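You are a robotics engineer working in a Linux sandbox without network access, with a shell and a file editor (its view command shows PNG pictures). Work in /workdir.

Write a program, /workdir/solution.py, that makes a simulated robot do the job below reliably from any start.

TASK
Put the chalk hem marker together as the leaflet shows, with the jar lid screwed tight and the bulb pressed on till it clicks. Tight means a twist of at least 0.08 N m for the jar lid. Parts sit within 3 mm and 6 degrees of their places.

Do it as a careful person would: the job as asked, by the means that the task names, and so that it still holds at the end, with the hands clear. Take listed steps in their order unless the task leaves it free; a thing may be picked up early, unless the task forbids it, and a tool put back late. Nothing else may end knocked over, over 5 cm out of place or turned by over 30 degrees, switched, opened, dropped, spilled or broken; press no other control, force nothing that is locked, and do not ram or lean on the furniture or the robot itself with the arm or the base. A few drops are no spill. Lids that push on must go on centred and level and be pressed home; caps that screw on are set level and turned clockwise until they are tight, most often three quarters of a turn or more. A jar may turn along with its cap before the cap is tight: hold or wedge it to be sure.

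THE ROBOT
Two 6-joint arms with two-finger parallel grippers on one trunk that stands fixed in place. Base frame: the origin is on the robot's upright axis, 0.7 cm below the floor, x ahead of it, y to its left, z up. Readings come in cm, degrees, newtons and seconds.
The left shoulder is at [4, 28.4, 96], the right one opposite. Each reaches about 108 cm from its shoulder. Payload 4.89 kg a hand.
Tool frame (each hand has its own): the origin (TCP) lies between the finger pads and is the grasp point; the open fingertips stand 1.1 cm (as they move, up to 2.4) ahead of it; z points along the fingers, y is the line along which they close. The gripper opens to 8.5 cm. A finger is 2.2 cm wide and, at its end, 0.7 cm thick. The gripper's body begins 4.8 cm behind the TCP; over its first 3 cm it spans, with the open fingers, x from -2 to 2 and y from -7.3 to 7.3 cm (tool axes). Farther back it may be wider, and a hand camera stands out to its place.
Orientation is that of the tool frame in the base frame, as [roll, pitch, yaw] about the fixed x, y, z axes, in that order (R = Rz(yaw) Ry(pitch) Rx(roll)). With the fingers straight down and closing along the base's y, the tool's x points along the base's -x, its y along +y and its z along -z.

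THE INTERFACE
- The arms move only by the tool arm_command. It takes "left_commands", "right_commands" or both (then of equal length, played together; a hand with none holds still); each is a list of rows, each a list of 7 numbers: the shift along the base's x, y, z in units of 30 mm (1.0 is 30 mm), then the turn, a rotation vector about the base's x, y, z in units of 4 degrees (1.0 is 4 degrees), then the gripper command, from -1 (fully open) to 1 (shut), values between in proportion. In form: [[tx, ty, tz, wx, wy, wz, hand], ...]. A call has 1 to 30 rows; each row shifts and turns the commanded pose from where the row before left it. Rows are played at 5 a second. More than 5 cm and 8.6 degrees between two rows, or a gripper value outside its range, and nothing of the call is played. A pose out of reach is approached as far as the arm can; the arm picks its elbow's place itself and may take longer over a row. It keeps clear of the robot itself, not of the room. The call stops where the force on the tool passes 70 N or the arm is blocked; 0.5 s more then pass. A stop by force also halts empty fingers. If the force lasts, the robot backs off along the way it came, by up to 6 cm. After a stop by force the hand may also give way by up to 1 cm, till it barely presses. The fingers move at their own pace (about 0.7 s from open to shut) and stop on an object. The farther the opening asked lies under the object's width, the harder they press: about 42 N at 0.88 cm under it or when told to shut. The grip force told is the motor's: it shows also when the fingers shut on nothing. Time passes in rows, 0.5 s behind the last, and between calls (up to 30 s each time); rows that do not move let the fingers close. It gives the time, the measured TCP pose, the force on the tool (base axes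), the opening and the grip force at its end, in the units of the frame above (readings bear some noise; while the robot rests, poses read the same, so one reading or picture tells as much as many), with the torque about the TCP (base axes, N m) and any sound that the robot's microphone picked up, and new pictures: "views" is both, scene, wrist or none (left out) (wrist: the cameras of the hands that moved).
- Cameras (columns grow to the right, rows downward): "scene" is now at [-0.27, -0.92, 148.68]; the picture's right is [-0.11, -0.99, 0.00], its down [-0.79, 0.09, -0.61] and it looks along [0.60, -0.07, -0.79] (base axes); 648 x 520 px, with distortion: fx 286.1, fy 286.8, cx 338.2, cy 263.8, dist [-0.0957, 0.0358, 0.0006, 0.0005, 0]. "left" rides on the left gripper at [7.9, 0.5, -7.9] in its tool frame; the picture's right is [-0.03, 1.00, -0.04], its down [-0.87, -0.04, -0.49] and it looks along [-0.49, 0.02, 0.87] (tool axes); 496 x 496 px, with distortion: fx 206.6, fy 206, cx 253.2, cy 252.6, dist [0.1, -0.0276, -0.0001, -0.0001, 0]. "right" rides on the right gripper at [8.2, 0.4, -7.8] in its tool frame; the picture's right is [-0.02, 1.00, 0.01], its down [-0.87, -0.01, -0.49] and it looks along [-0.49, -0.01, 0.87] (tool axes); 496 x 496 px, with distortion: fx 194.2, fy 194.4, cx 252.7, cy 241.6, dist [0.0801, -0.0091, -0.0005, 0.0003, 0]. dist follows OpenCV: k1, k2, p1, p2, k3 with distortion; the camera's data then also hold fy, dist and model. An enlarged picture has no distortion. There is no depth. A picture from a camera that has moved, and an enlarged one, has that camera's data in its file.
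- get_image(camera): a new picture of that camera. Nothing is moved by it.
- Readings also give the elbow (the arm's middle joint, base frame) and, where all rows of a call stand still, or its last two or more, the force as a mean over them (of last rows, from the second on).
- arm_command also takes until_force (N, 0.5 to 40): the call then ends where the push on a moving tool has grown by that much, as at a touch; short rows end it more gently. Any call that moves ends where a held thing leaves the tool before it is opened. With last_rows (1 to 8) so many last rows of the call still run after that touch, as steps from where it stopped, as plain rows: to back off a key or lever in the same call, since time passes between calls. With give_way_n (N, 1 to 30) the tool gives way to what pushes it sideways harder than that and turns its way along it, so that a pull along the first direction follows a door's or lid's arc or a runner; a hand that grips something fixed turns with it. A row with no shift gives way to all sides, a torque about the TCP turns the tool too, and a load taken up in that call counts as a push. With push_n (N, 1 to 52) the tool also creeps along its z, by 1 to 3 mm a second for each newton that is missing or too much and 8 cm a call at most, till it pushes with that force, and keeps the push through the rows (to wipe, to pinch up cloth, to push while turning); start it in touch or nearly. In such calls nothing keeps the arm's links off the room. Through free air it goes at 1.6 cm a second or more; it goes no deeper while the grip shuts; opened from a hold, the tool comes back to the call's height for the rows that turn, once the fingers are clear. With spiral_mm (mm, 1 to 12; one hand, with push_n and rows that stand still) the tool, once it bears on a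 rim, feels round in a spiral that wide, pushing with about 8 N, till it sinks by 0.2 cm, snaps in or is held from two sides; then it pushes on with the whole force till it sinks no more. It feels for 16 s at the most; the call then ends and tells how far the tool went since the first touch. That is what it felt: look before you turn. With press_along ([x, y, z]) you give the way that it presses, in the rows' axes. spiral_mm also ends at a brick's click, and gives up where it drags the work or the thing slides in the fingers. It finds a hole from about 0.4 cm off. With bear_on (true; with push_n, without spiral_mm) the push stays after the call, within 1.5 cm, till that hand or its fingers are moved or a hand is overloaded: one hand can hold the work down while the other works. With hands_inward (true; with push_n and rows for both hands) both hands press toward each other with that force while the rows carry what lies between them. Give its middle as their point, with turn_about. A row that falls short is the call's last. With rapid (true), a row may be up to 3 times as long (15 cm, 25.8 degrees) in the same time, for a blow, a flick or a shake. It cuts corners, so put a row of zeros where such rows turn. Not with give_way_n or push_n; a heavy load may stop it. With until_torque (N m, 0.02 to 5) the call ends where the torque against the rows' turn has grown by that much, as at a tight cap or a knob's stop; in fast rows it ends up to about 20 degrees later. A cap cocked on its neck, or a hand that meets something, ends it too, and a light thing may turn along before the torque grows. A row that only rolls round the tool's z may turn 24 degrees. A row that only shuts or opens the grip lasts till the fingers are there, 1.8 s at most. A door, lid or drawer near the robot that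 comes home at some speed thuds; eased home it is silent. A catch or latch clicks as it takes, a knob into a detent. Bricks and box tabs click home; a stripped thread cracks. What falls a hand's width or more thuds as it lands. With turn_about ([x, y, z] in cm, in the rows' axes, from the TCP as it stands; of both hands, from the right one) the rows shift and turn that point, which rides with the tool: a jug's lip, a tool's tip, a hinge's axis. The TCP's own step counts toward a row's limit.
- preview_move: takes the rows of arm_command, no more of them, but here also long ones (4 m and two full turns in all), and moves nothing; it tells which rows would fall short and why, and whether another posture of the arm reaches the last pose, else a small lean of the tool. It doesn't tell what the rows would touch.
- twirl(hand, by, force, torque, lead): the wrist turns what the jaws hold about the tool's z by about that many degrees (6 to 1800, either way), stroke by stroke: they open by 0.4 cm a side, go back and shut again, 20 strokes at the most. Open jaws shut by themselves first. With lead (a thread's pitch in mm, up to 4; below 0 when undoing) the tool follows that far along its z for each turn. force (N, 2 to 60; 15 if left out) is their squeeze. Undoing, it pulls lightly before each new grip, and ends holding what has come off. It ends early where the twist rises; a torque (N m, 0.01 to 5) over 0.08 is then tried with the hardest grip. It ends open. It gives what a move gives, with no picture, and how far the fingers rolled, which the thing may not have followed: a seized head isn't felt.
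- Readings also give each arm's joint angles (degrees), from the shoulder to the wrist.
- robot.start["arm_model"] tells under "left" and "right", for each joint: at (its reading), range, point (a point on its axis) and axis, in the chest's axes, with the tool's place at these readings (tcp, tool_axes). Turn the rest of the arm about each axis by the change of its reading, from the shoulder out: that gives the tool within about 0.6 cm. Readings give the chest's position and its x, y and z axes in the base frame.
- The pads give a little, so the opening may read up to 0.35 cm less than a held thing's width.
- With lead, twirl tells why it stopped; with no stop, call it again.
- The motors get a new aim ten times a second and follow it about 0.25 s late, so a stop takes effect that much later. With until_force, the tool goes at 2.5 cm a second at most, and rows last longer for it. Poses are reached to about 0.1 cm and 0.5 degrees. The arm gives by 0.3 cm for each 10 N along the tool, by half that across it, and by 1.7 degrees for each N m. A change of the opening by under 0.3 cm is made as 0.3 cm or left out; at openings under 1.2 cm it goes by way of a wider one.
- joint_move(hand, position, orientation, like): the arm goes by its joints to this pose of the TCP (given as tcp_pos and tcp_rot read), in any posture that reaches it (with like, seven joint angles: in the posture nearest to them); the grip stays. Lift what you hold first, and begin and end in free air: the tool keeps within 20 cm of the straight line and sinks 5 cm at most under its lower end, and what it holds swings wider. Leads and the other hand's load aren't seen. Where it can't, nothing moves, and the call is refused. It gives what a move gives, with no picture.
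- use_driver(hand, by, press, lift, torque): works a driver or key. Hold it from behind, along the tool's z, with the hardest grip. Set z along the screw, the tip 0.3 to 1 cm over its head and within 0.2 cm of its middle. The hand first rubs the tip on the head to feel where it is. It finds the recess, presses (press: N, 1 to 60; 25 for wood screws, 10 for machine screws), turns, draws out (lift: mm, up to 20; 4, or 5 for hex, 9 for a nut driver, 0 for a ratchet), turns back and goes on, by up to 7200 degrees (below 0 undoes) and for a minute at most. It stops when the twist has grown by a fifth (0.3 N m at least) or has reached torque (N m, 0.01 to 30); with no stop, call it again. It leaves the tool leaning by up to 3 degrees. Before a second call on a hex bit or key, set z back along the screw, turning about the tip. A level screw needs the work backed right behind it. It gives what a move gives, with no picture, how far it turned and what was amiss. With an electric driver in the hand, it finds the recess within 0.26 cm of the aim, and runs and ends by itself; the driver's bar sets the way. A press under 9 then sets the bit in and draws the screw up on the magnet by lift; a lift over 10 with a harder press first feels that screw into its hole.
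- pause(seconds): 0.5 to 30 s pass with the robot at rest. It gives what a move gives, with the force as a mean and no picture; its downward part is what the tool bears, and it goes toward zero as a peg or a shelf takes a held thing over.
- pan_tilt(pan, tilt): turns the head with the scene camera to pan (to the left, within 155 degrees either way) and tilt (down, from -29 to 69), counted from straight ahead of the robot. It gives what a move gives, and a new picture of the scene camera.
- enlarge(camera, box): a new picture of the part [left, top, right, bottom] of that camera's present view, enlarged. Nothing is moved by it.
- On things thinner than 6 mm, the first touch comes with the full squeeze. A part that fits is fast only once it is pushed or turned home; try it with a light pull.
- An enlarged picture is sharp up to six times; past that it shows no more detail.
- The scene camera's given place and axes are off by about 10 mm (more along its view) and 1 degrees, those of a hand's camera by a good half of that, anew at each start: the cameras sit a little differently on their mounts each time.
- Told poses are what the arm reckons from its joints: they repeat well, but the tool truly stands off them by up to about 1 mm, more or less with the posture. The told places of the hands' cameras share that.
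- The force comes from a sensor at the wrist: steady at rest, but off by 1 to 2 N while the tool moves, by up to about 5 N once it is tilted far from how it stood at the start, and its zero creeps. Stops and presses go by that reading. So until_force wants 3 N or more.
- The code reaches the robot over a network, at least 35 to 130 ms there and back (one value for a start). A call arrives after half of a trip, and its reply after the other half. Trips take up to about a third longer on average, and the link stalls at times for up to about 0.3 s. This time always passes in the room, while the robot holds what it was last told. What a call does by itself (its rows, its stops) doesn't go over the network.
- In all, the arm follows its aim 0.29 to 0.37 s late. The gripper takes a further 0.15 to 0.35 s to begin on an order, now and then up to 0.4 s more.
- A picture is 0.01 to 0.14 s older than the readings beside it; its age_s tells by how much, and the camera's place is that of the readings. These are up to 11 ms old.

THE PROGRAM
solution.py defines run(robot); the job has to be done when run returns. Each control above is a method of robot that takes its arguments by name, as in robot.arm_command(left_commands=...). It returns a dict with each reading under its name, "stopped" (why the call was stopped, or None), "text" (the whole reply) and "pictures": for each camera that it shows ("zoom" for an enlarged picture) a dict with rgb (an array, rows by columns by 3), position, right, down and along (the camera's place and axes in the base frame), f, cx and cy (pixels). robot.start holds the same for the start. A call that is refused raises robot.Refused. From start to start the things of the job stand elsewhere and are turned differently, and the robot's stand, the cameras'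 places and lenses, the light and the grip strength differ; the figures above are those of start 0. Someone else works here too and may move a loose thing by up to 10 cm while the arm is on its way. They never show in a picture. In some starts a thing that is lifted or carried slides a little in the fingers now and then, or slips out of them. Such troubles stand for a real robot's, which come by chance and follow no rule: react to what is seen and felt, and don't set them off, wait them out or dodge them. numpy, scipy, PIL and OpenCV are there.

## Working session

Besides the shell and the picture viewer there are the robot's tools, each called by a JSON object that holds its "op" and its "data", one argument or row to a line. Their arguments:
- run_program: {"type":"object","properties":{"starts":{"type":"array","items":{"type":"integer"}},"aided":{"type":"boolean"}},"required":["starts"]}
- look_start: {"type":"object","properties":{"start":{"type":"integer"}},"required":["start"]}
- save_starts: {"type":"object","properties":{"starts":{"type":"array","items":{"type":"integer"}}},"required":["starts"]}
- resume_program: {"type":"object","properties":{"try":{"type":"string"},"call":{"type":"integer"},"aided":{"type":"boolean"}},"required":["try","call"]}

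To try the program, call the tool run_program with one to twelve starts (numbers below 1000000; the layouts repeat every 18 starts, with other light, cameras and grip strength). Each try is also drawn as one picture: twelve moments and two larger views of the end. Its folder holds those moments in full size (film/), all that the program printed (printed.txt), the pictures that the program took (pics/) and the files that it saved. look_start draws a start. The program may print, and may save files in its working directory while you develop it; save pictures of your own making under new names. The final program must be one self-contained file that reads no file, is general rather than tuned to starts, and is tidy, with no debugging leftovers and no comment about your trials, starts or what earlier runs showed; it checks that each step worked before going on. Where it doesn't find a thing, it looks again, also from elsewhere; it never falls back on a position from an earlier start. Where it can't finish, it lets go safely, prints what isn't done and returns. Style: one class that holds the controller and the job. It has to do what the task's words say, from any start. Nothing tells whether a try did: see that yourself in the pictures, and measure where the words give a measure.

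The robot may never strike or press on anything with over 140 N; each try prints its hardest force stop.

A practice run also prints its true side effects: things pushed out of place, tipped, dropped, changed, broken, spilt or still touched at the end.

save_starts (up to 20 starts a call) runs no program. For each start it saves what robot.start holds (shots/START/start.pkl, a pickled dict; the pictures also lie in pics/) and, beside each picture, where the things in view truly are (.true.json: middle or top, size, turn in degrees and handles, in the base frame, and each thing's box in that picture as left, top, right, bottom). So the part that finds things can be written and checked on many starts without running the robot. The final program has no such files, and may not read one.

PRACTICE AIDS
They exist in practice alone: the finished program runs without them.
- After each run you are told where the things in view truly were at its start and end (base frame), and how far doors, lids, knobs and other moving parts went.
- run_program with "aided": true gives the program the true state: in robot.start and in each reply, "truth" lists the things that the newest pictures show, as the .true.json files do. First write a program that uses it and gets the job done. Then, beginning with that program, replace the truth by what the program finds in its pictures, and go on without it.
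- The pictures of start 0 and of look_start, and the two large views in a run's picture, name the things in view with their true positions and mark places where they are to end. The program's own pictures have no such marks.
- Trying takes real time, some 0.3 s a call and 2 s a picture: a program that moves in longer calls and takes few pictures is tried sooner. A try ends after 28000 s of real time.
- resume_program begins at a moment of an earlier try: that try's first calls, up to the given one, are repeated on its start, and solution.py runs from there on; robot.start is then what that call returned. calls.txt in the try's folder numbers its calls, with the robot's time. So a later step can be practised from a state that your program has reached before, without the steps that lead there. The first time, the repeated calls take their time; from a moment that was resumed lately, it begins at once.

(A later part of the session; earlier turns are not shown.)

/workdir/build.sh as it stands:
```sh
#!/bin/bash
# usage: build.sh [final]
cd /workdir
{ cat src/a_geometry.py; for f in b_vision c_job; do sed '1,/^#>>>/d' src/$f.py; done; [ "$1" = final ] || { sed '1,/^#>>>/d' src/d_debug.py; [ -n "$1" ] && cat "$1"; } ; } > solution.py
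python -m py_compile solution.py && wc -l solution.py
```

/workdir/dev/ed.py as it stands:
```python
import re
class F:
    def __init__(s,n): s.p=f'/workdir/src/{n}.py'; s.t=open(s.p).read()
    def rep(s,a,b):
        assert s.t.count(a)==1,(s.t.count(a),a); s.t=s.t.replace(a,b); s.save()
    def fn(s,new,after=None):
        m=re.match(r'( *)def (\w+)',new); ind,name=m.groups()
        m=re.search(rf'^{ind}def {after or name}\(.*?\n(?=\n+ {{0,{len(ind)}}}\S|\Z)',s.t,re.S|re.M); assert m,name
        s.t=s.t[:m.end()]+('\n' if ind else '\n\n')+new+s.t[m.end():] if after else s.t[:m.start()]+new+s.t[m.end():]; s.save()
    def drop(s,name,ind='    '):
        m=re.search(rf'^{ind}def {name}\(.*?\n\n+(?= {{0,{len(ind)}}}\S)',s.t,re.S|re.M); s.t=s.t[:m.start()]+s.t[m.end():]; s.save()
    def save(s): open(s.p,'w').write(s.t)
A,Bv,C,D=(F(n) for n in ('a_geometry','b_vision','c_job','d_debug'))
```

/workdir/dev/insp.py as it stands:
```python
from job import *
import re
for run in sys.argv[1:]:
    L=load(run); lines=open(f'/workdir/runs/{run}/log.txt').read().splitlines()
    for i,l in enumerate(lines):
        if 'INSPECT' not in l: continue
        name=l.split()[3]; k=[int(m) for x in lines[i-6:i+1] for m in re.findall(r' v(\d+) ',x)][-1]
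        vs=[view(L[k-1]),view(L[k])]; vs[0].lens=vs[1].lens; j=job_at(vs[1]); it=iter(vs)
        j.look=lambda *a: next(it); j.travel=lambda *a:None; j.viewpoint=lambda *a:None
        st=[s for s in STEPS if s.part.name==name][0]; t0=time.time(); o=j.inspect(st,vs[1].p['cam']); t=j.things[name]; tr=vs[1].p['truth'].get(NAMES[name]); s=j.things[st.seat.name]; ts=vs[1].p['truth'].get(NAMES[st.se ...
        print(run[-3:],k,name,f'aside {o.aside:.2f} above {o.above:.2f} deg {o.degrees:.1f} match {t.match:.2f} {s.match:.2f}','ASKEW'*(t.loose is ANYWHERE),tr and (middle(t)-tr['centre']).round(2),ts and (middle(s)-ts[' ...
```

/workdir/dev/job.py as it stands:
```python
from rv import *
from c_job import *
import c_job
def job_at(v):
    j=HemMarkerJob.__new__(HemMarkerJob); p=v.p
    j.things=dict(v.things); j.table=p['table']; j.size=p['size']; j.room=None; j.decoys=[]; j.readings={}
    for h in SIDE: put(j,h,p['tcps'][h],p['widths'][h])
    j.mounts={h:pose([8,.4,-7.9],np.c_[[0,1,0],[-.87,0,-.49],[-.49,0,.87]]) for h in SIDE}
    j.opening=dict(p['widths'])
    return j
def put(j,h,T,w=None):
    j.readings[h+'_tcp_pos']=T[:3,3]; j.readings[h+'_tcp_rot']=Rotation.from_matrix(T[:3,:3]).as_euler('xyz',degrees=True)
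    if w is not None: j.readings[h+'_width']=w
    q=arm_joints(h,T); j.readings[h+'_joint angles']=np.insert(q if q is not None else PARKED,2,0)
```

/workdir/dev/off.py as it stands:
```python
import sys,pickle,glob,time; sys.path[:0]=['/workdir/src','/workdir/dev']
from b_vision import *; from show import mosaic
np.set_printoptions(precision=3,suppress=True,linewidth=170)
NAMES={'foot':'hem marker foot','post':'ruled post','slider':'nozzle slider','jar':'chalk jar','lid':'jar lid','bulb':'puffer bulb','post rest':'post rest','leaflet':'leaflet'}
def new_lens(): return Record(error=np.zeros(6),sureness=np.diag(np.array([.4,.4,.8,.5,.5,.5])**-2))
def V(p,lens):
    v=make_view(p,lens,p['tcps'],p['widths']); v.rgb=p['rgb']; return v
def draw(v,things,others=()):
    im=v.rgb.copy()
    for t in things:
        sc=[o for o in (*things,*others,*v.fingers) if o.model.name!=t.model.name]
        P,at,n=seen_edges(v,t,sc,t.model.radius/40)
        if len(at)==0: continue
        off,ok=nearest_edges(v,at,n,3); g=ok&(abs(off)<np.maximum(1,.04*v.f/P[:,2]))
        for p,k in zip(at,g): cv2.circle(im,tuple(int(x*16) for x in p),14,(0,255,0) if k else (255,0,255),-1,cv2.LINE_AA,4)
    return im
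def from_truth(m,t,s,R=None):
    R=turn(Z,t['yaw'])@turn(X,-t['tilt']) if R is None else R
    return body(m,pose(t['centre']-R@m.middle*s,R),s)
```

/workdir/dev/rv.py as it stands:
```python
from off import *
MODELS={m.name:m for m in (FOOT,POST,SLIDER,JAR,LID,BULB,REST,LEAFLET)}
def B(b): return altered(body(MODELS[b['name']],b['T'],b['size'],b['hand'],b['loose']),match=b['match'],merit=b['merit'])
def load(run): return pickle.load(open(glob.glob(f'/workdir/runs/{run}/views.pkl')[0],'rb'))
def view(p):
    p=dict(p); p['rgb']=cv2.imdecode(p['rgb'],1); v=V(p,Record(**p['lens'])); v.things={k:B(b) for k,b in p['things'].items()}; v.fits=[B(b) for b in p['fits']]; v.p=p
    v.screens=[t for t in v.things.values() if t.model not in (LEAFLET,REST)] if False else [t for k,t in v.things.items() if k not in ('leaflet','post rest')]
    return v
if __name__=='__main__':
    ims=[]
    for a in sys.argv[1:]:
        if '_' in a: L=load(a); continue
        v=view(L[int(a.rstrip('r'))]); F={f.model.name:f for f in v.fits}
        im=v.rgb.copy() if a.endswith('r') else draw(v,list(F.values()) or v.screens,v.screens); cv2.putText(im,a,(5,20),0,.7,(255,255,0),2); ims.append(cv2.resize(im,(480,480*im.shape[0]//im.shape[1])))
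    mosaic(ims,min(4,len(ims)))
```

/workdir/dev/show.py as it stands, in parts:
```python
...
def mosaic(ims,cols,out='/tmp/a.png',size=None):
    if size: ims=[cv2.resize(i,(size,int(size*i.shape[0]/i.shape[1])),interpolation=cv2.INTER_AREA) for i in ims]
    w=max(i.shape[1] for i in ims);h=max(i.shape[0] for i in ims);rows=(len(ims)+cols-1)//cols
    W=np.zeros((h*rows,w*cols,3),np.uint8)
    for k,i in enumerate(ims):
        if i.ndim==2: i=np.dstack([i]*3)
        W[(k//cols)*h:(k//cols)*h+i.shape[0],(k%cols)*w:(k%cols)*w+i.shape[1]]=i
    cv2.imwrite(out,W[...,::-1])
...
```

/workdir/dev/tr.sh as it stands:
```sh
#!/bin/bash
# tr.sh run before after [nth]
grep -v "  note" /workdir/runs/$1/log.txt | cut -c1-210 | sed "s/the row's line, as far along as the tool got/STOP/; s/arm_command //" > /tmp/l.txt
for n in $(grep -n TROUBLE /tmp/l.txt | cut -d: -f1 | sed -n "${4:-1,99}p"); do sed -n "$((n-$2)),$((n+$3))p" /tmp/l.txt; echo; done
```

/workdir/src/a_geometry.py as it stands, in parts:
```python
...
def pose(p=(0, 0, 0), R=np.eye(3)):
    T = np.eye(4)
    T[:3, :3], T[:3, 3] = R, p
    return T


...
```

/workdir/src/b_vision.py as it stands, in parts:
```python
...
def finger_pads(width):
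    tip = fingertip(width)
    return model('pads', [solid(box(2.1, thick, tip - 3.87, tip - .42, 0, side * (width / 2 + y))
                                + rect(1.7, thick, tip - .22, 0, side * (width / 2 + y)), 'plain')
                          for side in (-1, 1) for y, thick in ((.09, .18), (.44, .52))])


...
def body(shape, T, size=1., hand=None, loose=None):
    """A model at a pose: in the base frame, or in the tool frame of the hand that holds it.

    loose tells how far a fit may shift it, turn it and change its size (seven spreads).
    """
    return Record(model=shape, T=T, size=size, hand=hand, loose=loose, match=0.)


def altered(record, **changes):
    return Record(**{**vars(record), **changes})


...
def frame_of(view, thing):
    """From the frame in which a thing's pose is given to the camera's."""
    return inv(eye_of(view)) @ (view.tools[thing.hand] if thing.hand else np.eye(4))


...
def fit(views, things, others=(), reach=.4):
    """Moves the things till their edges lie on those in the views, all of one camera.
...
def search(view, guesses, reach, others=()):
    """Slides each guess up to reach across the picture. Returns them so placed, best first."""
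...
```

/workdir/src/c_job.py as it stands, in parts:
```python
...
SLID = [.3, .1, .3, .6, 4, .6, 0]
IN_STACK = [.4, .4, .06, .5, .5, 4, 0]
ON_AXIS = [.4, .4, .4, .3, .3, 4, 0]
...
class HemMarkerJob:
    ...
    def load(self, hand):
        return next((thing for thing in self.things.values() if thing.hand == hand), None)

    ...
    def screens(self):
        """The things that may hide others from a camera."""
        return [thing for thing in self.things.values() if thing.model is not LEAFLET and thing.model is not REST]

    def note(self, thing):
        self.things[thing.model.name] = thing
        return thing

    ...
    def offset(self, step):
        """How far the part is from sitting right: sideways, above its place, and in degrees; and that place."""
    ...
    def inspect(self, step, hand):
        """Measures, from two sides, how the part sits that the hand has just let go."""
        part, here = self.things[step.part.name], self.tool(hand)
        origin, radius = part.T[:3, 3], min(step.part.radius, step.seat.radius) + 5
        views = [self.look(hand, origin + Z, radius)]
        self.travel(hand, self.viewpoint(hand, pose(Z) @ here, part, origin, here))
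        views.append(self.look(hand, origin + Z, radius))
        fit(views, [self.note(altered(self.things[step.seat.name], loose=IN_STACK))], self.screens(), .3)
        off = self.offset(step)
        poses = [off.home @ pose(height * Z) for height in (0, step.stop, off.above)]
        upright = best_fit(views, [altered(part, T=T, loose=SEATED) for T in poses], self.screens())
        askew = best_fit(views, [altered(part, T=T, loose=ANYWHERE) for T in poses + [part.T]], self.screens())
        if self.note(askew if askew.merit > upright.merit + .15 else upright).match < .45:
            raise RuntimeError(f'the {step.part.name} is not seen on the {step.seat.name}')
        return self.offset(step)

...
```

```bash
cd /workdir/dev && python - <<'E'
from ed import *
C.rep('''        fit(views, [self.note(altered(self.things[step.seat.name], loose=IN_STACK))], self.screens(), .3)
        off = self.offset(step)
''','''        seat, off = altered(self.things[step.seat.name], loose=IN_STACK), self.offset(step)
''')
C.rep('''        if self.note(askew if askew.merit > upright.merit + .15 else upright).match < .45:
            raise RuntimeError(f'the {step.part.name} is not seen on the {step.seat.name}')
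''','''        part = askew if askew.merit > upright.merit + .15 else upright
        if part.match < .45:
            raise RuntimeError(f'the {step.part.name} is not seen on the {step.seat.name}')
        fit(views, [self.note(part), self.note(seat)], self.screens(), .3)
''')
C.rep("IN_STACK = [.4, .4, .06, .5, .5, 4, 0]","IN_STACK = [.4, .4, .04, .2, .2, 4, 0]")
E
python insp.py 015_start111 015_start113 015_start114 015_start115 | grep -v " lid "; cd .. && ./build.sh
```

```text
111 32 post aside 0.27 above 0.02 deg 0.4 match 0.88 0.83  [-0.02 -0.01  0.07] [-0.04 -0.15 -0.1 ] | old 0.16 -0.00 1.61 0.6s
111 39 slider aside 0.08 above -0.10 deg 0.8 match 0.86 0.71  [-0.07  0.07 -0.02] [-0.1   0.08 -0.05] | old 0.11 -0.01 1.72 1.1s
111 62 jar aside 0.21 above -0.02 deg 0.2 match 0.90 0.70  [-0.1   0.08  0.19] [ 0.04  0.05 -0.09] | old 0.20 0.08 0.47 0.9s
111 79 bulb aside 0.03 above -0.08 deg 0.3 match 0.63 0.60  [-0.13  0.04 -0.07] [-0.09  0.14  0.  ] | old 0.09 -0.15 0.86 0.8s
113 29 post aside 0.30 above 0.03 deg 0.3 match 0.87 0.77  [-0.19 -0.08 -0.01] [-0.01 -0.14 -0.11] | old 0.29 -0.01 0.66 0.5s
113 43 slider aside 0.05 above -0.15 deg 1.3 match 0.64 0.75  [-0.03 -0.14 -0.13] [-0.07 -0.08 -0.02] | old 0.07 0.13 2.51 1.0s
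113 49 jar aside 0.05 above -0.13 deg 0.1 match 0.89 0.87  [-0.06 -0.18  0.17] [ 0.01 -0.05  0.04] | old 0.04 -0.13 0.41 0.8s
113 66 bulb aside 0.09 above -0.04 deg 0.3 match 0.70 0.57  [-0.13 -0.09 -0.07] [-0.09 -0.01  0.04] | old 0.06 0.03 1.46 0.8s
114 57 post aside 0.05 above -0.00 deg 0.2 match 0.81 0.83  [-0.07  0.09  0.09] [-0.05  0.12  0.04] | old 0.45 0.11 2.48 0.5s
115 28 post aside 0.19 above 0.00 deg 0.9 match 0.81 0.67  [-0.02  0.26  0.04] [-0.07  0.04 -0.07] | old 0.07 -0.01 2.92 0.5s
115 35 slider aside 0.03 above -0.26 deg 0.6 match 0.70 0.80  [-0.01  0.08 -0.09] [-0.04  0.09  0.07] | old 0.06 0.02 2.11 1.1s
115 41 jar aside 0.09 above -0.03 deg 0.1 match 0.94 0.72  [0.07 0.11 0.23] [ 0.04  0.11 -0.02] | old 0.16 -0.02 0.86 0.9s
115 66 bulb aside 0.23 above 0.38 deg 0.2 match 0.68 0.55  [ 0.07  0.04 -0.  ] [ 0.04 -0.14 -0.38] | old 0.21 0.38 0.77 0.9s
1596 solution.py
```

{"op": "run_program", "data": {
  "starts": [116,118,119,120,122,123,124,125],
  "aided": true
}}

```text
start 116: the program ran to its end; ended at 183 s after 94 calls; force stops 0; side effects: none; picture: runs/016_start116/film.png
truly, at the start (base frame, cm): hem marker foot middle [46.2, 13.7, 76.8], turned 44.0 degrees; ruled post middle [39.8, 20.6, 76.5], turned -48.0 degrees; nozzle slider middle [58.5, -0.9, 75.6], turned -78.0 degrees; chalk jar middle [67.0, 8.9, 76.7], turned 157.0 degrees; jar lid middle [88.7, -9.1, 75.5], turned -62.0 degrees; puffer bulb middle [66.6, 22.0, 76.1], turned -142.0 degrees; leaflet middle [88.0, 26.9, 87.8], turned -38.0 degrees; black crepe swatch middle [75.6, -26.0, 76.0], turned -59.0 degrees; grey wool swatch middle [81.8, -32.6, 76.0], turned -59.0 degrees; green satin swatch middle [88.2, -18.5, 76.0], turned -59.0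 degrees; card rest middle [86.3, -24.8, 75.0], turned -59.0 degrees; post rest middle [39.8, 20.6, 75.1], turned -48.0 degrees
truly, at the end (base frame, cm): hem marker foot middle [46.2, 13.7, 76.8], turned 44.0 degrees; ruled post middle [39.8, 20.6, 76.5], turned -48.0 degrees; nozzle slider middle [58.5, -0.9, 75.6], turned -78.0 degrees; chalk jar middle [67.0, 8.9, 76.7], turned 157.0 degrees; jar lid middle [88.7, -9.1, 75.5], turned -62.0 degrees; puffer bulb middle [66.6, 22.0, 76.1], turned -142.0 degrees
Trouble: the right camera does not see its fingers clearly.
Trouble: the right camera does not see its fingers clearly.
Trouble: the right camera does not see its fingers clearly.
Trouble: the right camera does not see its fingers clearly.
Trouble: the foot could not be measured.
Not done: post, slider, jar, lid, bulb
t 183.4 views 43 calls 94 cpu 39

start 118: the program ran to its end; ended at 631 s after 259 calls; force stops 0; side effects: none; picture: runs/016_start118/film.png
truly, at the start (base frame, cm): hem marker foot middle [55.7, 3.2, 77.0], turned -56.0 degrees; ruled post middle [51.4, 19.3, 76.9], turned 116.0 degrees; nozzle slider middle [63.7, -14.4, 75.9], turned -88.0 degrees; chalk jar middle [83.0, -5.0, 77.0], turned -111.0 degrees; jar lid middle [74.4, 2.1, 75.8], turned 140.0 degrees; puffer bulb middle [77.9, -20.0, 76.4], turned -141.0 degrees; post rest middle [51.8, 22.3, 75.5], turned -51.0 degrees; black crepe swatch middle [84.4, -28.4, 76.3], turned -62.0 degrees; leaflet middle [90.3, 22.3, 88.9], turned -50.0 degrees; grey wool swatch middle [89.9, -35.0, 76.3], turned -62.0 degrees; card rest middle [94.6, -27.8, 75.4], turned -62.0 degrees; green satin swatch middle [96.8, -21.9, 76.3], turned -62.0 degrees
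truly, at the end (base frame, cm): hem marker foot middle [55.7, 3.2, 77.0], turned -56.0 degrees; ruled post middle [53.9, 5.8, 85.1], turned 124.0 degrees; nozzle slider middle [51.5, 9.4, 89.5], turned 124.0 degrees; chalk jar middle [50.6, 10.7, 90.9], turned -146.0 degrees; jar lid middle [50.6, 10.8, 93.5], turned 142.0 degrees; puffer bulb middle [50.5, 10.9, 96.4], turned -83.0 degrees
The post is on the foot.
Trouble: the post is not where it was.
Trouble: the post is not where it was.
The slider is on the post.
The jar is on the slider.
The lid is tight at 0.14 N m.
The lid is on the jar.
The bulb is on the lid.
t 630.6 views 73 calls 259 cpu 90

start 119: the program ran to its end; ended at 491 s after 210 calls; force stops 0; side effects: none; picture: runs/016_start119/film.png
truly, at the start (base frame, cm): hem marker foot middle [68.6, 8.4, 77.3], turned 167.0 degrees; ruled post middle [44.0, 18.4, 76.4], turned -52.0 degrees; nozzle slider middle [73.8, -15.0, 76.1], turned 110.0 degrees; chalk jar middle [64.8, -2.2, 77.2], turned -55.0 degrees; jar lid middle [89.6, -8.3, 76.0], turned -107.0 degrees; puffer bulb middle [83.0, -11.9, 76.6], turned 6.0 degrees; post rest middle [48.6, 15.1, 75.6], turned -15.0 degrees; black crepe swatch middle [90.2, -30.1, 76.5], turned -18.0 degrees; green satin swatch middle [94.8, -15.9, 76.5], turned -18.0 degrees; card rest middle [97.5, -22.0, 75.5], turned -18.0 degrees; grey wool swatch middle [99.4, -30.9, 76.5], turned -18.0 degrees
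truly, at the end (base frame, cm): hem marker foot middle [68.6, 8.4, 77.3], turned 167.0 degrees; ruled post middle [71.8, 7.7, 85.8], turned -13.0 degrees; nozzle slider middle [76.3, 6.7, 90.6], turned -13.0 degrees; chalk jar middle [77.9, 6.3, 92.0], turned -103.0 degrees; jar lid middle [78.0, 6.3, 94.7], turned 44.0 degrees; puffer bulb middle [78.1, 6.3, 97.8], turned 58.0 degrees
The post is on the foot.
The slider is on the post.
The jar is on the slider.
The lid is tight at 0.14 N m.
The lid is on the jar.
The bulb is on the lid.
t 491.3 views 61 calls 210 cpu 70

start 120: the program ran to its end; ended at 606 s after 284 calls; force stops 0; side effects: none; picture: runs/016_start120/film.png
truly, at the start (base frame, cm): hem marker foot middle [48.4, -0.8, 75.7], turned 168.0 degrees; ruled post middle [52.1, 29.2, 75.3], turned -76.0 degrees; nozzle slider middle [62.1, 16.1, 74.5], turned 25.0 degrees; chalk jar middle [60.3, -16.3, 75.6], turned 138.0 degrees; jar lid middle [53.9, -15.8, 74.4], turned -121.0 degrees; puffer bulb middle [41.1, 20.5, 75.0], turned 61.0 degrees; green satin swatch middle [59.1, -34.2, 74.8], turned -107.0 degrees; red satin swatch middle [58.5, -42.8, 74.8], turned -107.0 degrees; post rest middle [57.5, 30.1, 74.0], turned -74.0 degrees; card rest middle [53.4, -36.9, 74.0], turned -107.0 degrees; black crepe swatch middle [45.8, -30.3, 74.8], turned -107.0 degrees; grey wool swatch middle [45.2, -38.8, 74.8], turned -107.0 degrees; leaflet middle [83.9, 5.6, 85.8], turned -102.0 degrees; leaflet middle [78.4, -57.2, 85.8], turned -96.0 degrees; swatch book back middle [45.3, -54.1, 75.3], turned -117.0 degrees
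truly, at the end (base frame, cm): hem marker foot middle [48.4, -0.8, 75.7], turned 168.0 degrees; ruled post middle [51.3, -1.4, 83.8], turned 168.0 degrees; nozzle slider middle [47.1, -0.5, 88.3], turned 168.0 degrees; chalk jar middle [45.5, -0.1, 89.6], turned 168.0 degrees; jar lid middle [45.4, -0.1, 92.2], turned -106.0 degrees; puffer bulb middle [45.3, -0.1, 95.2], turned -28.0 degrees
The post is on the foot.
The slider is on the post.
The jar is on the slider.
Trouble: the fingers did not close on the lid as they should.
The lid is tight at 0.16 N m.
The lid is on the jar.
The bulb is on the lid.
t 606.2 views 93 calls 284 cpu 102

start 122: the program ran to its end; ended at 500 s after 212 calls; force stops 0; side effects: none; picture: runs/016_start122/film.png
truly, at the start (base frame, cm): hem marker foot middle [60.0, 15.4, 75.7], turned 130.0 degrees; ruled post middle [44.9, 24.2, 75.1], turned -48.0 degrees; nozzle slider middle [71.5, -15.7, 74.6], turned -131.0 degrees; chalk jar middle [75.8, 3.1, 75.6], turned 141.0 degrees; jar lid middle [56.2, 0.9, 74.4], turned -92.0 degrees; puffer bulb middle [78.9, -19.2, 75.0], turned 173.0 degrees; leaflet middle [84.2, 30.3, 86.5], turned -44.0 degrees; post rest middle [45.2, 27.3, 74.0], turned -30.0 degrees; black crepe swatch middle [87.4, -26.8, 74.9], turned -41.0 degrees
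truly, at the end (base frame, cm): hem marker foot middle [60.0, 15.4, 75.7], turned 130.0 degrees; ruled post middle [62.1, 12.9, 84.2], turned -50.0 degrees; nozzle slider middle [65.0, 9.4, 88.8], turned -50.0 degrees; chalk jar middle [66.0, 8.1, 90.2], turned 130.0 degrees; jar lid middle [66.1, 8.0, 93.0], turned 151.0 degrees; puffer bulb middle [66.1, 7.9, 96.1], turned -176.0 degrees
The post is on the foot.
The slider is on the post.
The jar is on the slider.
The lid is tight at 0.17 N m.
The lid is on the jar.
The bulb is on the lid.
t 500.4 views 62 calls 212 cpu 73

start 123: the program ran to its end; ended at 450 s after 217 calls; force stops 0; side effects: none; picture: runs/016_start123/film.png
truly, at the start (base frame, cm): hem marker foot middle [57.1, 4.8, 76.0], turned -125.0 degrees; ruled post middle [48.7, 17.9, 75.2], turned -46.0 degrees; nozzle slider middle [73.6, -14.6, 74.8], turned -64.0 degrees; chalk jar middle [79.2, -9.3, 75.9], turned -42.0 degrees; jar lid middle [86.9, -4.5, 74.7], turned -52.0 degrees; puffer bulb middle [72.8, 18.6, 75.3], turned 57.0 degrees; leaflet middle [82.8, 31.1, 86.2], turned -49.0 degrees; post rest middle [49.4, 20.0, 74.3], turned -20.0 degrees; black crepe swatch middle [84.9, -20.9, 75.1], turned -51.0 degrees; grey wool swatch middle [91.5, -26.3, 75.1], turned -51.0 degrees
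truly, at the end (base frame, cm): hem marker foot middle [57.1, 4.8, 76.0], turned -125.0 degrees; ruled post middle [58.9, 7.4, 84.2], turned -125.0 degrees; nozzle slider middle [61.5, 10.9, 88.7], turned 54.0 degrees; chalk jar middle [62.4, 12.3, 90.1], turned -37.0 degrees; jar lid middle [62.5, 12.4, 92.7], turned 126.0 degrees; puffer bulb middle [72.8, 18.6, 75.3], turned 57.0 degrees
The post is on the foot.
The slider is on the post.
The jar is on the slider.
The lid is tight at 0.14 N m.
The lid is on the jar.
Trouble: no hand can take the bulb where it lies.
Trouble: no hand can take the bulb where it lies.
Trouble: no hand can take the bulb where it lies.
Trouble: no hand can take the bulb where it lies.
Trouble: no hand can take the bulb where it lies.
Not done: bulb
t 440.0 views 82 calls 217 cpu 86

start 124: the program ran to its end; ended at 475 s after 230 calls; force stops 0; side effects: none; picture: runs/016_start124/film.png
truly, at the start (base frame, cm): hem marker foot middle [58.6, 19.8, 76.2], turned -47.0 degrees; ruled post middle [40.0, 26.2, 75.8], turned -43.0 degrees; nozzle slider middle [49.1, 9.3, 75.0], turned -59.0 degrees; chalk jar middle [70.3, 7.5, 76.1], turned 135.0 degrees; jar lid middle [70.6, 1.4, 74.8], turned 122.0 degrees; puffer bulb middle [82.2, 4.0, 75.5], turned -11.0 degrees; leaflet middle [80.6, 36.3, 86.2], turned -33.0 degrees; black crepe swatch middle [79.9, -21.0, 75.3], turned -32.0 degrees; green satin swatch middle [87.6, -8.7, 75.3], turned -32.0 degrees; post rest middle [36.7, 25.1, 74.4], turned -36.0 degrees; card rest middle [88.6, -15.2, 74.4], turned -32.0 degrees; grey wool swatch middle [88.2, -24.0, 75.3], turned -32.0 degrees
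truly, at the end (base frame, cm): hem marker foot middle [58.6, 19.8, 76.2], turned -47.0 degrees; ruled post middle [56.3, 22.3, 84.8], turned -47.0 degrees; nozzle slider middle [53.2, 25.6, 89.6], turned 133.0 degrees; chalk jar middle [52.0, 26.8, 91.0], turned 133.0 degrees; jar lid middle [70.3, 0.6, 74.8], turned 118.0 degrees; puffer bulb middle [82.2, 4.0, 75.5], turned -11.0 degrees
The post is on the foot.
Trouble: the fingers met something on their way to the slider.
The slider is on the post.
The jar is on the slider.
Trouble: the fingers did not close on the lid as they should.
Trouble: the fingers did not close on the lid as they should.
Trouble: the fingers did not close on the lid as they should.
Trouble: the fingers did not close on the lid as they should.
Not done: lid, bulb
t 474.7 views 72 calls 230 cpu 98

start 125: the program ran to its end; ended at 284 s after 130 calls; force stops 0; side effects: none; picture: runs/016_start125/film.png
truly, at the start (base frame, cm): hem marker foot middle [69.0, 10.3, 76.9], turned -71.0 degrees; ruled post middle [57.4, 31.5, 76.7], turned -46.0 degrees; nozzle slider middle [55.4, 7.7, 75.8], turned 135.0 degrees; chalk jar middle [79.2, 15.9, 76.8], turned -159.0 degrees; jar lid middle [75.3, -2.2, 75.6], turned 0.0 degrees; puffer bulb middle [76.8, -15.2, 76.3], turned 44.0 degrees; post rest middle [54.5, 30.8, 75.3], turned -39.0 degrees; black crepe swatch middle [83.9, -26.5, 76.2], turned -29.0 degrees; leaflet middle [89.7, 31.5, 86.8], turned -58.0 degrees; green satin swatch middle [91.3, -13.5, 76.2], turned -29.0 degrees
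truly, at the end (base frame, cm): hem marker foot middle [69.0, 10.3, 76.9], turned -71.0 degrees; ruled post middle [68.0, 13.2, 85.0], turned -71.0 degrees; nozzle slider middle [55.4, 7.7, 75.8], turned 135.0 degrees; chalk jar middle [79.2, 15.9, 76.8], turned -159.0 degrees; jar lid middle [75.3, -2.2, 75.6], turned 0.0 degrees; puffer bulb middle [76.8, -15.2, 76.3], turned 44.0 degrees
The post is on the foot.
Trouble: the slider is not where it was.
Trouble: the slider is not where it was.
Trouble: the slider is not where it was.
Trouble: the slider is not where it was.
Trouble: the slider is not where it was.
Not done: slider, jar, lid, bulb
t 283.1 views 59 calls 130 cpu 76
```

```bash
cd /workdir && head -24 runs/016_start116/log.txt | cut -c1-180; tail -8 runs/016_start116/log.txt | cut -c1-180; python dev/rv.py 016_start116 4r 5r 6r 7r
```

```text
   8.1 #2 survey cpu 0
   8.1 #2 locate foot cpu 0
   8.1 #4   identify v1 foot merit 2.07 match 0.84 [44.13 15.04 76.55] up [-0.01  0.02  1.  ] err [-2.07  1.34 -0.25] tilt 1.4/0 yaw 44.4/44.0
   8.1 #4   note foot  [44.08 15.03 76.63] match 0.84 size 1.000 err [-2.12  1.33 -0.17] tilt 1.4/0 yaw 44.4/44.0
   8.1 #6   find_leaflet v3 leaflet merit 0.68 match 0.00 [87.14 29.74 85.49] up [0.   0.91 0.42] 
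   8.1 #6   note leaflet  [87.14 29.74 85.49] match 0.00 size 1.010 
  30.7 #16 TROUBLE the right camera does not see its fingers clearly 8.53 8.53
  30.7 #16 let_go   cpu 8
  39.7 #19 survey cpu 8
  39.7 #19 locate foot cpu 8
  39.7 #21   identify v9 foot merit 1.78 match 0.56 [44.01 14.94 76.54] up [0.02 0.   1.  ] err [-2.19  1.24 -0.26] tilt 0.9/0 yaw 44.7/44.0
  39.7 #21   note foot  [43.96 14.93 76.63] match 0.56 size 1.000 err [-2.24  1.23 -0.17] tilt 0.9/0 yaw 44.7/44.0
  39.7 #23   find_leaflet v11 leaflet merit 0.68 match 0.00 [87.01 29.64 85.49] up [0.   0.91 0.42] 
  39.7 #23   note leaflet  [87.01 29.64 85.49] match 0.00 size 1.010 
  62.6 #33 TROUBLE the right camera does not see its fingers clearly 8.53 8.48
  62.6 #33 let_go   cpu 15
  71.5 #36 survey cpu 16
  71.5 #36 locate foot cpu 16
  71.5 #38   identify v17 foot merit 1.77 match 0.55 [44.01 14.94 76.55] up [0.01 0.   1.  ] err [-2.19  1.24 -0.25] tilt 0.8/0 yaw 44.7/44.0
  71.5 #38   note foot  [43.97 14.93 76.62] match 0.55 size 1.000 err [-2.23  1.23 -0.18] tilt 0.8/0 yaw 44.7/44.0
  71.5 #40   find_leaflet v19 leaflet merit 0.68 match 0.00 [87.02 29.64 85.49] up [0.   0.91 0.42] 
  71.5 #40   note leaflet  [87.02 29.64 85.49] match 0.00 size 1.010 
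  94.3 #50 TROUBLE the right camera does not see its fingers clearly 8.53 8.48
  94.3 #50 let_go   cpu 23
 135.4 #74   find_leaflet v35 leaflet merit 0.68 match 0.00 [87.05 29.64 85.49] up [0.   0.91 0.42] 
 135.4 #74   note leaflet  [87.05 29.64 85.49] match 0.00 size 1.010 
 157.1 #84 calibrated right 2 [ 0.38  0.8   0.2   0.48 -0.13  0.21]
 157.1 #85   track v40 foot merit 1.65 match 0.52 [46.01 13.49 77.46] up [-0.01  0.03  1.  ] err [-0.19 -0.21  0.66] tilt 1.7/0 yaw 45.5/44.0
 161.0 #87   track v41 foot merit 1.75 match 0.58 [45.82 13.05 77.67] up [-0.01  0.03  1.  ] err [-0.38 -0.65  0.87] tilt 1.7/0 yaw 43.9/44.0
 170.9 #90   track v42 foot merit 1.74 match 0.56 [46.16 13.74 77.27] up [-0.01  0.03  1.  ] err [-0.04  0.04  0.47] tilt 1.7/0 yaw 44.3/44.0
 170.9 #90 TROUBLE the foot could not be measured 8.53 8.48
 170.9 #90 let_go   cpu 39
```

View /tmp/a.png

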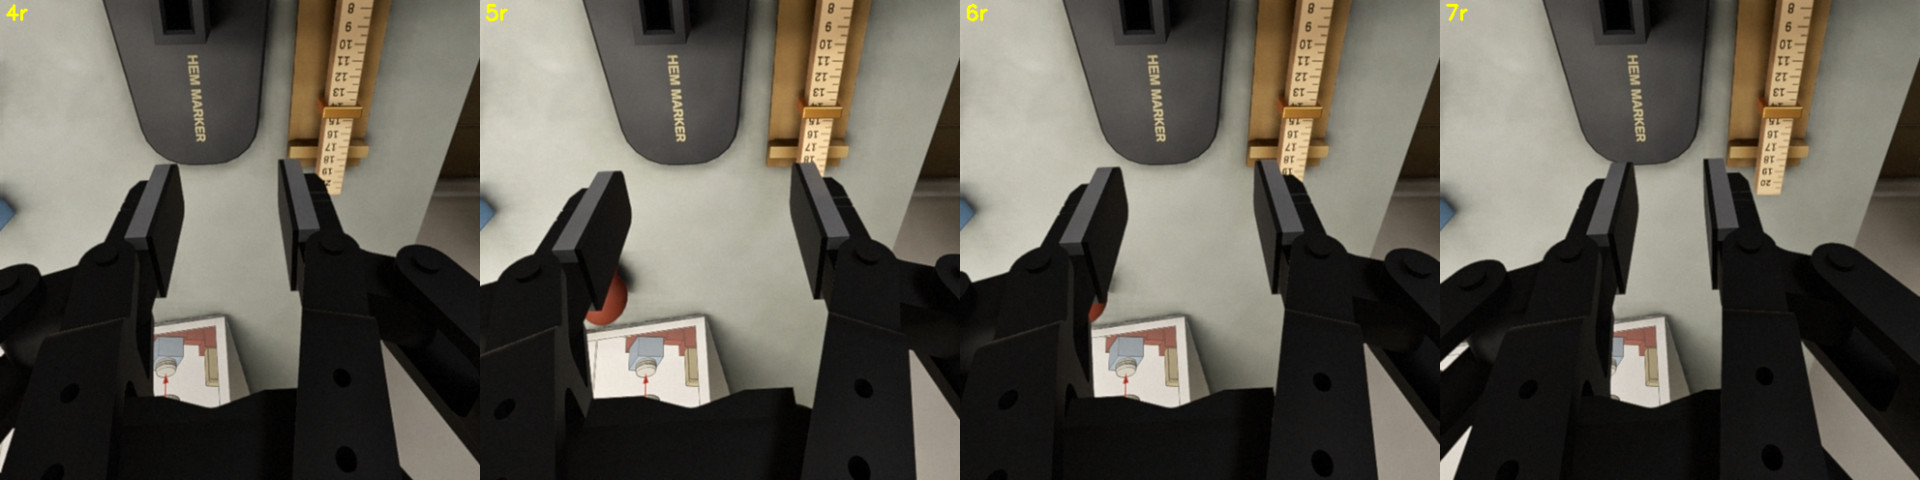

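```bash
cd /workdir/dev && cat > calo.py <<'E'
from job import *
def calib(v,hand,show=True):
    lens=v.lens
    pads = body(finger_pads(v.p['widths'][hand]), np.eye(4), hand=hand, loose=[.01, .03, .01, 0, 0, 0, .005])
    to_camera, fits = frame_of(v, pads)[:3, :3], []
    depths = sorted(np.arange(-2.4, 2.5, .15), key=abs)
    guesses = [altered(pads, T=pose(depth * to_camera[2])) for depth in depths]
    for guess in search(altered(v, fingers=[]), guesses, 2)[:14]:
        trial, fitted = altered(lens, error=np.r_[-to_camera @ guess.T[:3, 3], 0, 0, 0] + lens.error), altered(pads)
        r=fit([altered(v, lens=trial)], [fitted], reach=.2); fits.append((fitted.match,r[0],fitted))
    fits.sort(key=lambda r:-r[0])
    if show:
        for m,e,_ in fits[:6]: print(f'   {m:.2f}',e.round(2))
    return fits[0]
if __name__=='__main__':
    L=load(sys.argv[1]); ims=[]
    for k in sys.argv[2:]:
        v=view(L[int(k)]); print(k); m,e,f=calib(v,v.p['cam']); v.lens.error=e; ims.append(draw(v,[f]))
    mosaic(ims,len(ims))
E
python calo.py 016_start116 4 5 6
```

```text
4
   0.72 [ 0.49  0.65 -0.17 -0.07 -0.47  0.24]
   0.72 [ 0.49  0.66 -0.17 -0.06 -0.48  0.23]
   0.72 [ 0.49  0.66 -0.17 -0.06 -0.48  0.23]
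   0.72 [ 0.49  0.66 -0.17 -0.06 -0.48  0.23]
   0.60 [ 0.39  0.84 -0.52  0.16  0.25  0.6 ]
   0.51 [ 0.42  1.    0.2   0.01 -0.36  0.27]
5
   0.68 [ 0.46  0.72 -0.04  0.14 -0.38  0.14]
   0.68 [ 0.46  0.72 -0.03  0.13 -0.38  0.14]
   0.68 [ 0.46  0.72 -0.03  0.14 -0.38  0.14]
   0.42 [ 0.52  0.75 -0.54  0.13 -0.02 -0.11]
   0.41 [ 0.52  0.75 -0.55  0.14 -0.01 -0.08]
   0.38 [ 0.53  0.75 -0.56  0.16 -0.04  0.01]
6
   0.69 [ 0.45  0.7  -0.04  0.1  -0.32  0.14]
   0.69 [ 0.45  0.7  -0.04  0.1  -0.32  0.14]
   0.66 [ 0.45  0.7  -0.06  0.03 -0.29  0.22]
   0.55 [ 0.4   0.84 -0.32  0.09  0.05  0.33]
   0.49 [ 0.4   0.98  0.21  0.04 -0.21  0.05]
   0.49 [ 0.49  0.78 -0.58  0.11  0.15  0.53]
```

View /tmp/a.png

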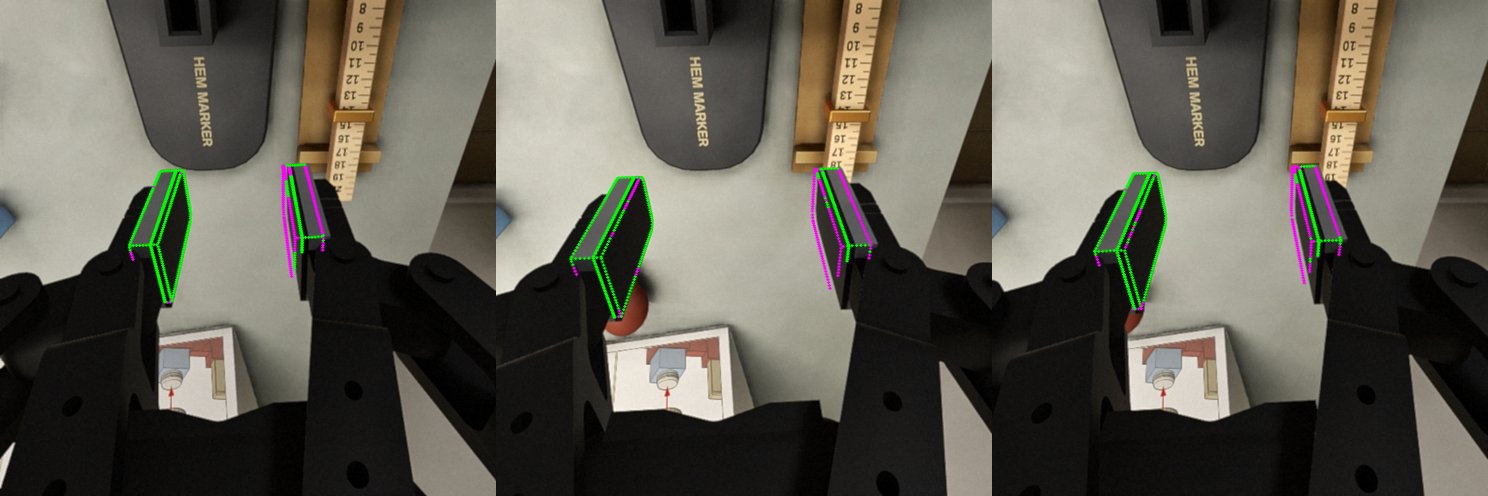

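```bash
cd /workdir/dev && sed -i 's/for guess in search(altered(v, fingers=\[\]), guesses, 2)\[:14\]:/for guess in search(altered(v, fingers=[]), search(altered(v, fingers=[]), guesses, 2.4), .6)[:N]:/; s/^def calib/N=33\ndef calib/; s/fits.append((fitted.match,r\[0\],fitted))/fits.append((fitted.match,r[0],altered(fitted,rank=len(fits))))/' calo.py && cat > calall.py <<'E'
from calo import *
import re
for d in sorted(glob.glob('/workdir/runs/01[56]*/views.pkl')):
    run=d.split('/')[-2]; L=load(run); out=[]; t0=time.time()
    for k,p in enumerate(L):
        if p['cam']!='scene' and p['lens']['checks']==0 and len(out)<4:
            m,e,f=calib(view(p),p['cam'],False); out.append(f"{p['cam'][0]}{k} {m:.2f} r{f.rank} {e[:3].round(2)}")
    print(run[-3:],' | '.join(out),f'{time.time()-t0:.0f}s')
E
python calall.py
```

```text
108 r4 0.97 r0 [ 0.17 -0.1   0.98] | l23 0.93 r2 [0.24 0.31 0.88] 2s
110 r4 0.94 r4 [-0.47  0.05 -1.5 ] | l23 0.92 r2 [-0.52  0.4  -0.56] 2s
111 r4 0.96 r1 [0.3  0.24 0.09] | l25 0.95 r15 [0.06 0.5  0.13] | l26 0.96 r10 [0.08 0.5  0.13] 3s
113 r4 0.96 r9 [-0.14  0.52  0.71] 1s
114 r4 0.96 r1 [ 0.15 -0.56 -0.53] | l43 0.95 r0 [ 0.62 -0.35  0.34] 2s
115 r4 0.96 r4 [0.31 0.15 0.78] 1s
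116 r4 0.95 r14 [0.32 0.78 0.17] | r5 0.92 r9 [0.32 0.8  0.17] | r6 0.93 r2 [0.31 0.78 0.23] | r7 0.93 r20 [0.32 0.78 0.14] 4s
118 r4 0.97 r5 [ 0.29 -0.29  0.67] | l24 0.92 r5 [-0.62 -0.45  0.23] 2s
119 l4 0.97 r0 [ 1.08  0.17 -0.2 ] | r24 0.95 r0 [-0.38  0.15 -0.36] 2s
120 l4 0.97 r11 [ 0.04 -0.32 -0.14] | r49 0.95 r7 [-0.02  0.07 -0.3 ] 2s
122 r4 0.96 r19 [0.03 0.47 0.03] | l25 0.95 r6 [-0.65  0.52  0.12] 2s
123 r4 0.96 r0 [ 0.31 -0.39  0.38] | l36 0.93 r5 [-0.23  0.25 -0.5 ] 2s
124 r4 0.96 r4 [-0.21  0.69 -0.75] | l23 0.97 r11 [ 0.29 -0.12  1.06] 2s
125 l4 0.96 r12 [-0.41 -0.3   1.21] | r32 0.96 r5 [-0.21  0.1   0.23] | r33 0.96 r1 [-0.21  0.11  0.2 ] 3s
```

```bash
cd /workdir && dev/tr.sh 016_start118 3 0 1,2; dev/tr.sh 016_start120 9 0; dev/tr.sh 016_start124 9 0 1,2;  dev/tr.sh 016_start125 9 0 1; grep "identify.*slider" runs/016_start125/log.txt | cut -c1-180
```

```text
 173.0 #79     {'until_force': 6}   [ 63.54 -10.11  77.53] F [0.1, 0.4, 0.2] M [-0.06, 0.02, 0.0] w 3.72   
 178.2 #82 line_up slider   cpu 44
 189.4 #85   best_fit v34 post merit 0.97 match 0.37 [53.84  5.7  85.04] up [-0.  0.  1.] err [-0.16 -0.   -0.06] tilt 0.1/0 yaw 131.0/124.0
 189.4 #85 TROUBLE the post is not where it was 3.29 2.07

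 238.3 #104     {'until_force': 6}   [ 63.69 -10.2   77.55] F [0.3, 0.2, 1.1] M [-0.03, 0.04, 0.02] w 3.76   
 243.3 #107 line_up slider   cpu 53
 254.2 #110   best_fit v40 post merit 0.69 match 0.38 [54.05  5.71 85.03] up [-0.  0.  1.] err [ 0.05  0.01 -0.07] tilt 0.1/0 yaw 124.0/124.0
 254.2 #110 TROUBLE the post is not where it was 3.29 2.07

 266.4 #130 take lid cpu 56
 266.4 #130   plan right direct cost 2.19 0.90 1.29 tcp [0.   0.   2.59] x [ 1. -0.  0.] lean 1 1 open 4.85 1.9s
 282.1 #137 calibrated right 2 [-0.01  0.1  -0.3   0.43 -0.82 -0.18]
 282.1 #138   track v51 lid merit 2.01 match 0.92 [ 53.88 -15.74  74.44] up [0.03 0.03 1.  ] err [-0.02  0.06  0.04] tilt 2.5/0 yaw -14.6/-121.0
 282.1 #138   identify v51 lid merit 2.01 match 0.91 [ 53.88 -15.74  74.47] up [0.03 0.03 1.  ] err [-0.02  0.06  0.07] tilt 2.7/0 yaw -8.0/-121.0
 282.1 #138   plan right direct cost -0.05 0.43 1.02 tcp [0.   0.   2.59] x [ 1. -0.  0.] lean 3 1 open 4.85 1.8s
 288.6 #141   track v52 lid merit 1.79 match 0.95 [ 53.94 -15.71  74.4 ] up [0.03 0.02 1.  ] err [0.04 0.09 0.  ] tilt 1.9/0 yaw -10.6/-121.0
 288.6 #141   plan right direct cost -0.09 0.34 1.08 tcp [0.   0.   2.59] x [ 1. -0.  0.] lean 1 1 open 4.85 1.4s
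 294.8 #143     {'until_force': 6}   [ 53.87 -15.68  75.94] F [0.4, -0.4, -0.8] M [0.06, 0.06, 0.01] w 4.80   
 300.0 #146 TROUBLE the fingers did not close on the lid as they should 4.72 4.92

 166.3 #87   track v31 bulb merit 2.07 match 0.84 [81.77  4.51 75.87] up [ 0.96 -0.    0.27] err [-0.43  0.51  0.37] tilt 74.6/76 yaw -9.4/-11.0
 166.3 #87 take slider cpu 39
 166.3 #87   plan right direct cost 2.63 0.86 1.76 tcp [0.   0.   2.95] x [ 1. -0.  0.] lean 1 0 open 3.77 0.3s
 175.4 #90   track v32 slider merit 2.28 match 0.97 [49.01  9.33 75.67] up [-0.01 -0.    1.  ] err [-0.09  0.03  0.67] tilt 0.3/0 yaw -59.4/-59.0
 175.4 #90   identify v32 slider merit 2.28 match 0.97 [49.01  9.33 75.67] up [-0.01 -0.    1.  ] err [-0.09  0.03  0.67] tilt 0.3/0 yaw -59.4/-59.0
 175.4 #90   plan right direct cost 1.17 0.39 2.28 tcp [0.   0.   2.95] x [ 1. -0.  0.] lean 0 0 open 3.77 0.3s
 183.4 #93   track v33 slider merit 2.36 match 0.97 [49.14  9.37 75.56] up [-0.01  0.    1.  ] err [0.04 0.07 0.56] tilt 0.4/0 yaw -59.4/-59.0
 183.4 #93   plan right direct cost 1.16 0.38 2.28 tcp [0.   0.   2.95] x [ 1. -0.  0.] lean 2 0 open 3.77 0.2s
 188.6 #95     {'until_force': 6}  STOP  [47.06 13.24 77.9 ] F [0.3, 0.4, -0.9] M [-0.08, 0.03, 0.0] w 3.80   
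 189.7 #96 TROUBLE the fingers met something on their way to the slider 3.38 3.80

 332.2 #163   track v52 bulb merit 2.06 match 0.84 [81.85  4.53 75.91] up [ 0.96 -0.    0.26] err [-0.35  0.53  0.41] tilt 74.7/76 yaw -9.4/-11.0
 332.2 #163 take lid cpu 72
 332.2 #163   plan left direct cost 2.02 0.75 1.26 tcp [0.  0.  2.6] x [-1.  0.  0.] lean 1 0 open 4.94 1.8s
 341.8 #166   track v53 lid merit 2.10 match 0.93 [70.49  1.37 75.49] up [ 0.01 -0.    1.  ] err [-0.11 -0.03  0.69] tilt 0.6/0 yaw -13.2/122.0
 341.8 #166   identify v53 lid merit 2.10 match 0.93 [70.49  1.37 75.49] up [ 0.01 -0.    1.  ] err [-0.11 -0.03  0.69] tilt 0.7/0 yaw -5.9/122.0
 341.8 #166   plan left direct cost 1.64 0.40 1.24 tcp [0.  0.  2.6] x [-1.  0.  0.] lean 1 0 open 4.94 1.3s
 347.3 #169   track v54 lid merit 1.99 match 0.97 [70.36  1.45 75.35] up [0.03 0.01 1.  ] err [-0.24  0.05  0.55] tilt 1.9/0 yaw -16.9/122.0
 347.3 #169   plan left direct cost 1.84 0.32 1.02 tcp [0.  0.  3.2] x [ 1. -0.  0.] lean 1 0 open 4.94 1.1s
 353.0 #171     {'until_force': 6}   [70.34  1.46 77.25] F [-0.5, -0.1, 0.3] M [0.03, -0.08, -0.01] w 4.83   
 358.5 #174 TROUBLE the fingers did not close on the lid as they should 4.98 3.80

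 130.3 #64   track v29 lid merit 1.67 match 0.78 [76.46 -2.49 75.01] up [0.04 0.02 1.  ] err [ 1.16 -0.29 -0.59] tilt 2.5/0 yaw 1.1/0.0
 130.3 #64   track v29 bulb merit 2.22 match 0.93 [ 77.06 -15.62  76.38] up [0.97 0.   0.25] err [ 0.26 -0.42  0.08] tilt 75.4/76 yaw 42.0/44.0
 130.3 #64 take slider cpu 39
 130.3 #64   plan right direct cost 2.55 0.86 1.68 tcp [0.   0.   2.93] x [ 1. -0.  0.] lean 1 0 open 3.72 0.2s
 149.7 #73 calibrated right 2 [-0.19  0.1   0.23 -0.21 -0.52  0.25]
 149.7 #74   track v35 slider merit 2.26 match 0.94 [55.31  7.62 75.8 ] up [0.01 0.   1.  ] err [-0.09 -0.08  0.  ] tilt 0.4/0 yaw 135.4/135.0
 149.7 #74   identify v35 slider merit 2.26 match 0.94 [55.31  7.62 75.8 ] up [0.01 0.   1.  ] err [-0.09 -0.08  0.  ] tilt 0.4/0 yaw 135.4/135.0
 149.7 #74   plan right direct cost 1.13 0.46 2.17 tcp [0.   0.   2.93] x [ 1. -0.  0.] lean 0 0 open 3.72 0.3s
 158.4 #77   track v36 slider merit 0.92 match 0.92 [55.36  7.6  75.82] up [0.01 0.   1.  ] err [-0.04 -0.1   0.02] tilt 0.3/0 yaw 135.4/135.0
 158.4 #77 TROUBLE the slider is not where it was 3.31 3.74

  42.0 #24   identify v14 slider merit 2.11 match 0.83 [55.6   7.72 75.4 ] up [-0.01 -0.01  1.  ] err [ 0.2   0.02 -0.4 ] tilt 0.9/0 yaw 135.0/135.0
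 149.7 #74   identify v35 slider merit 2.26 match 0.94 [55.31  7.62 75.8 ] up [0.01 0.   1.  ] err [-0.09 -0.08  0.  ] tilt 0.4/0 yaw 135.4/135.0
 177.5 #86   identify v40 slider merit 2.27 match 0.95 [55.3   7.64 75.78] up [0.01 0.   1.  ] err [-0.1  -0.06 -0.02] tilt 0.4/0 yaw 135.4/135.0
 206.2 #98   identify v45 slider merit 2.25 match 0.94 [55.28  7.62 75.78] up [0.01 0.   1.  ] err [-0.12 -0.08 -0.02] tilt 0.4/0 yaw 135.4/135.0
 234.7 #110   identify v50 slider merit 2.26 match 0.95 [55.3   7.62 75.79] up [0.01 0.   1.  ] err [-0.1  -0.08 -0.01] tilt 0.4/0 yaw 135.4/135.0
 263.4 #122   identify v55 slider merit 2.27 match 0.95 [55.3   7.63 75.79] up [0.01 0.   1.  ] err [-0.1  -0.07 -0.01] tilt 0.4/0 yaw 135.4/135.0
```

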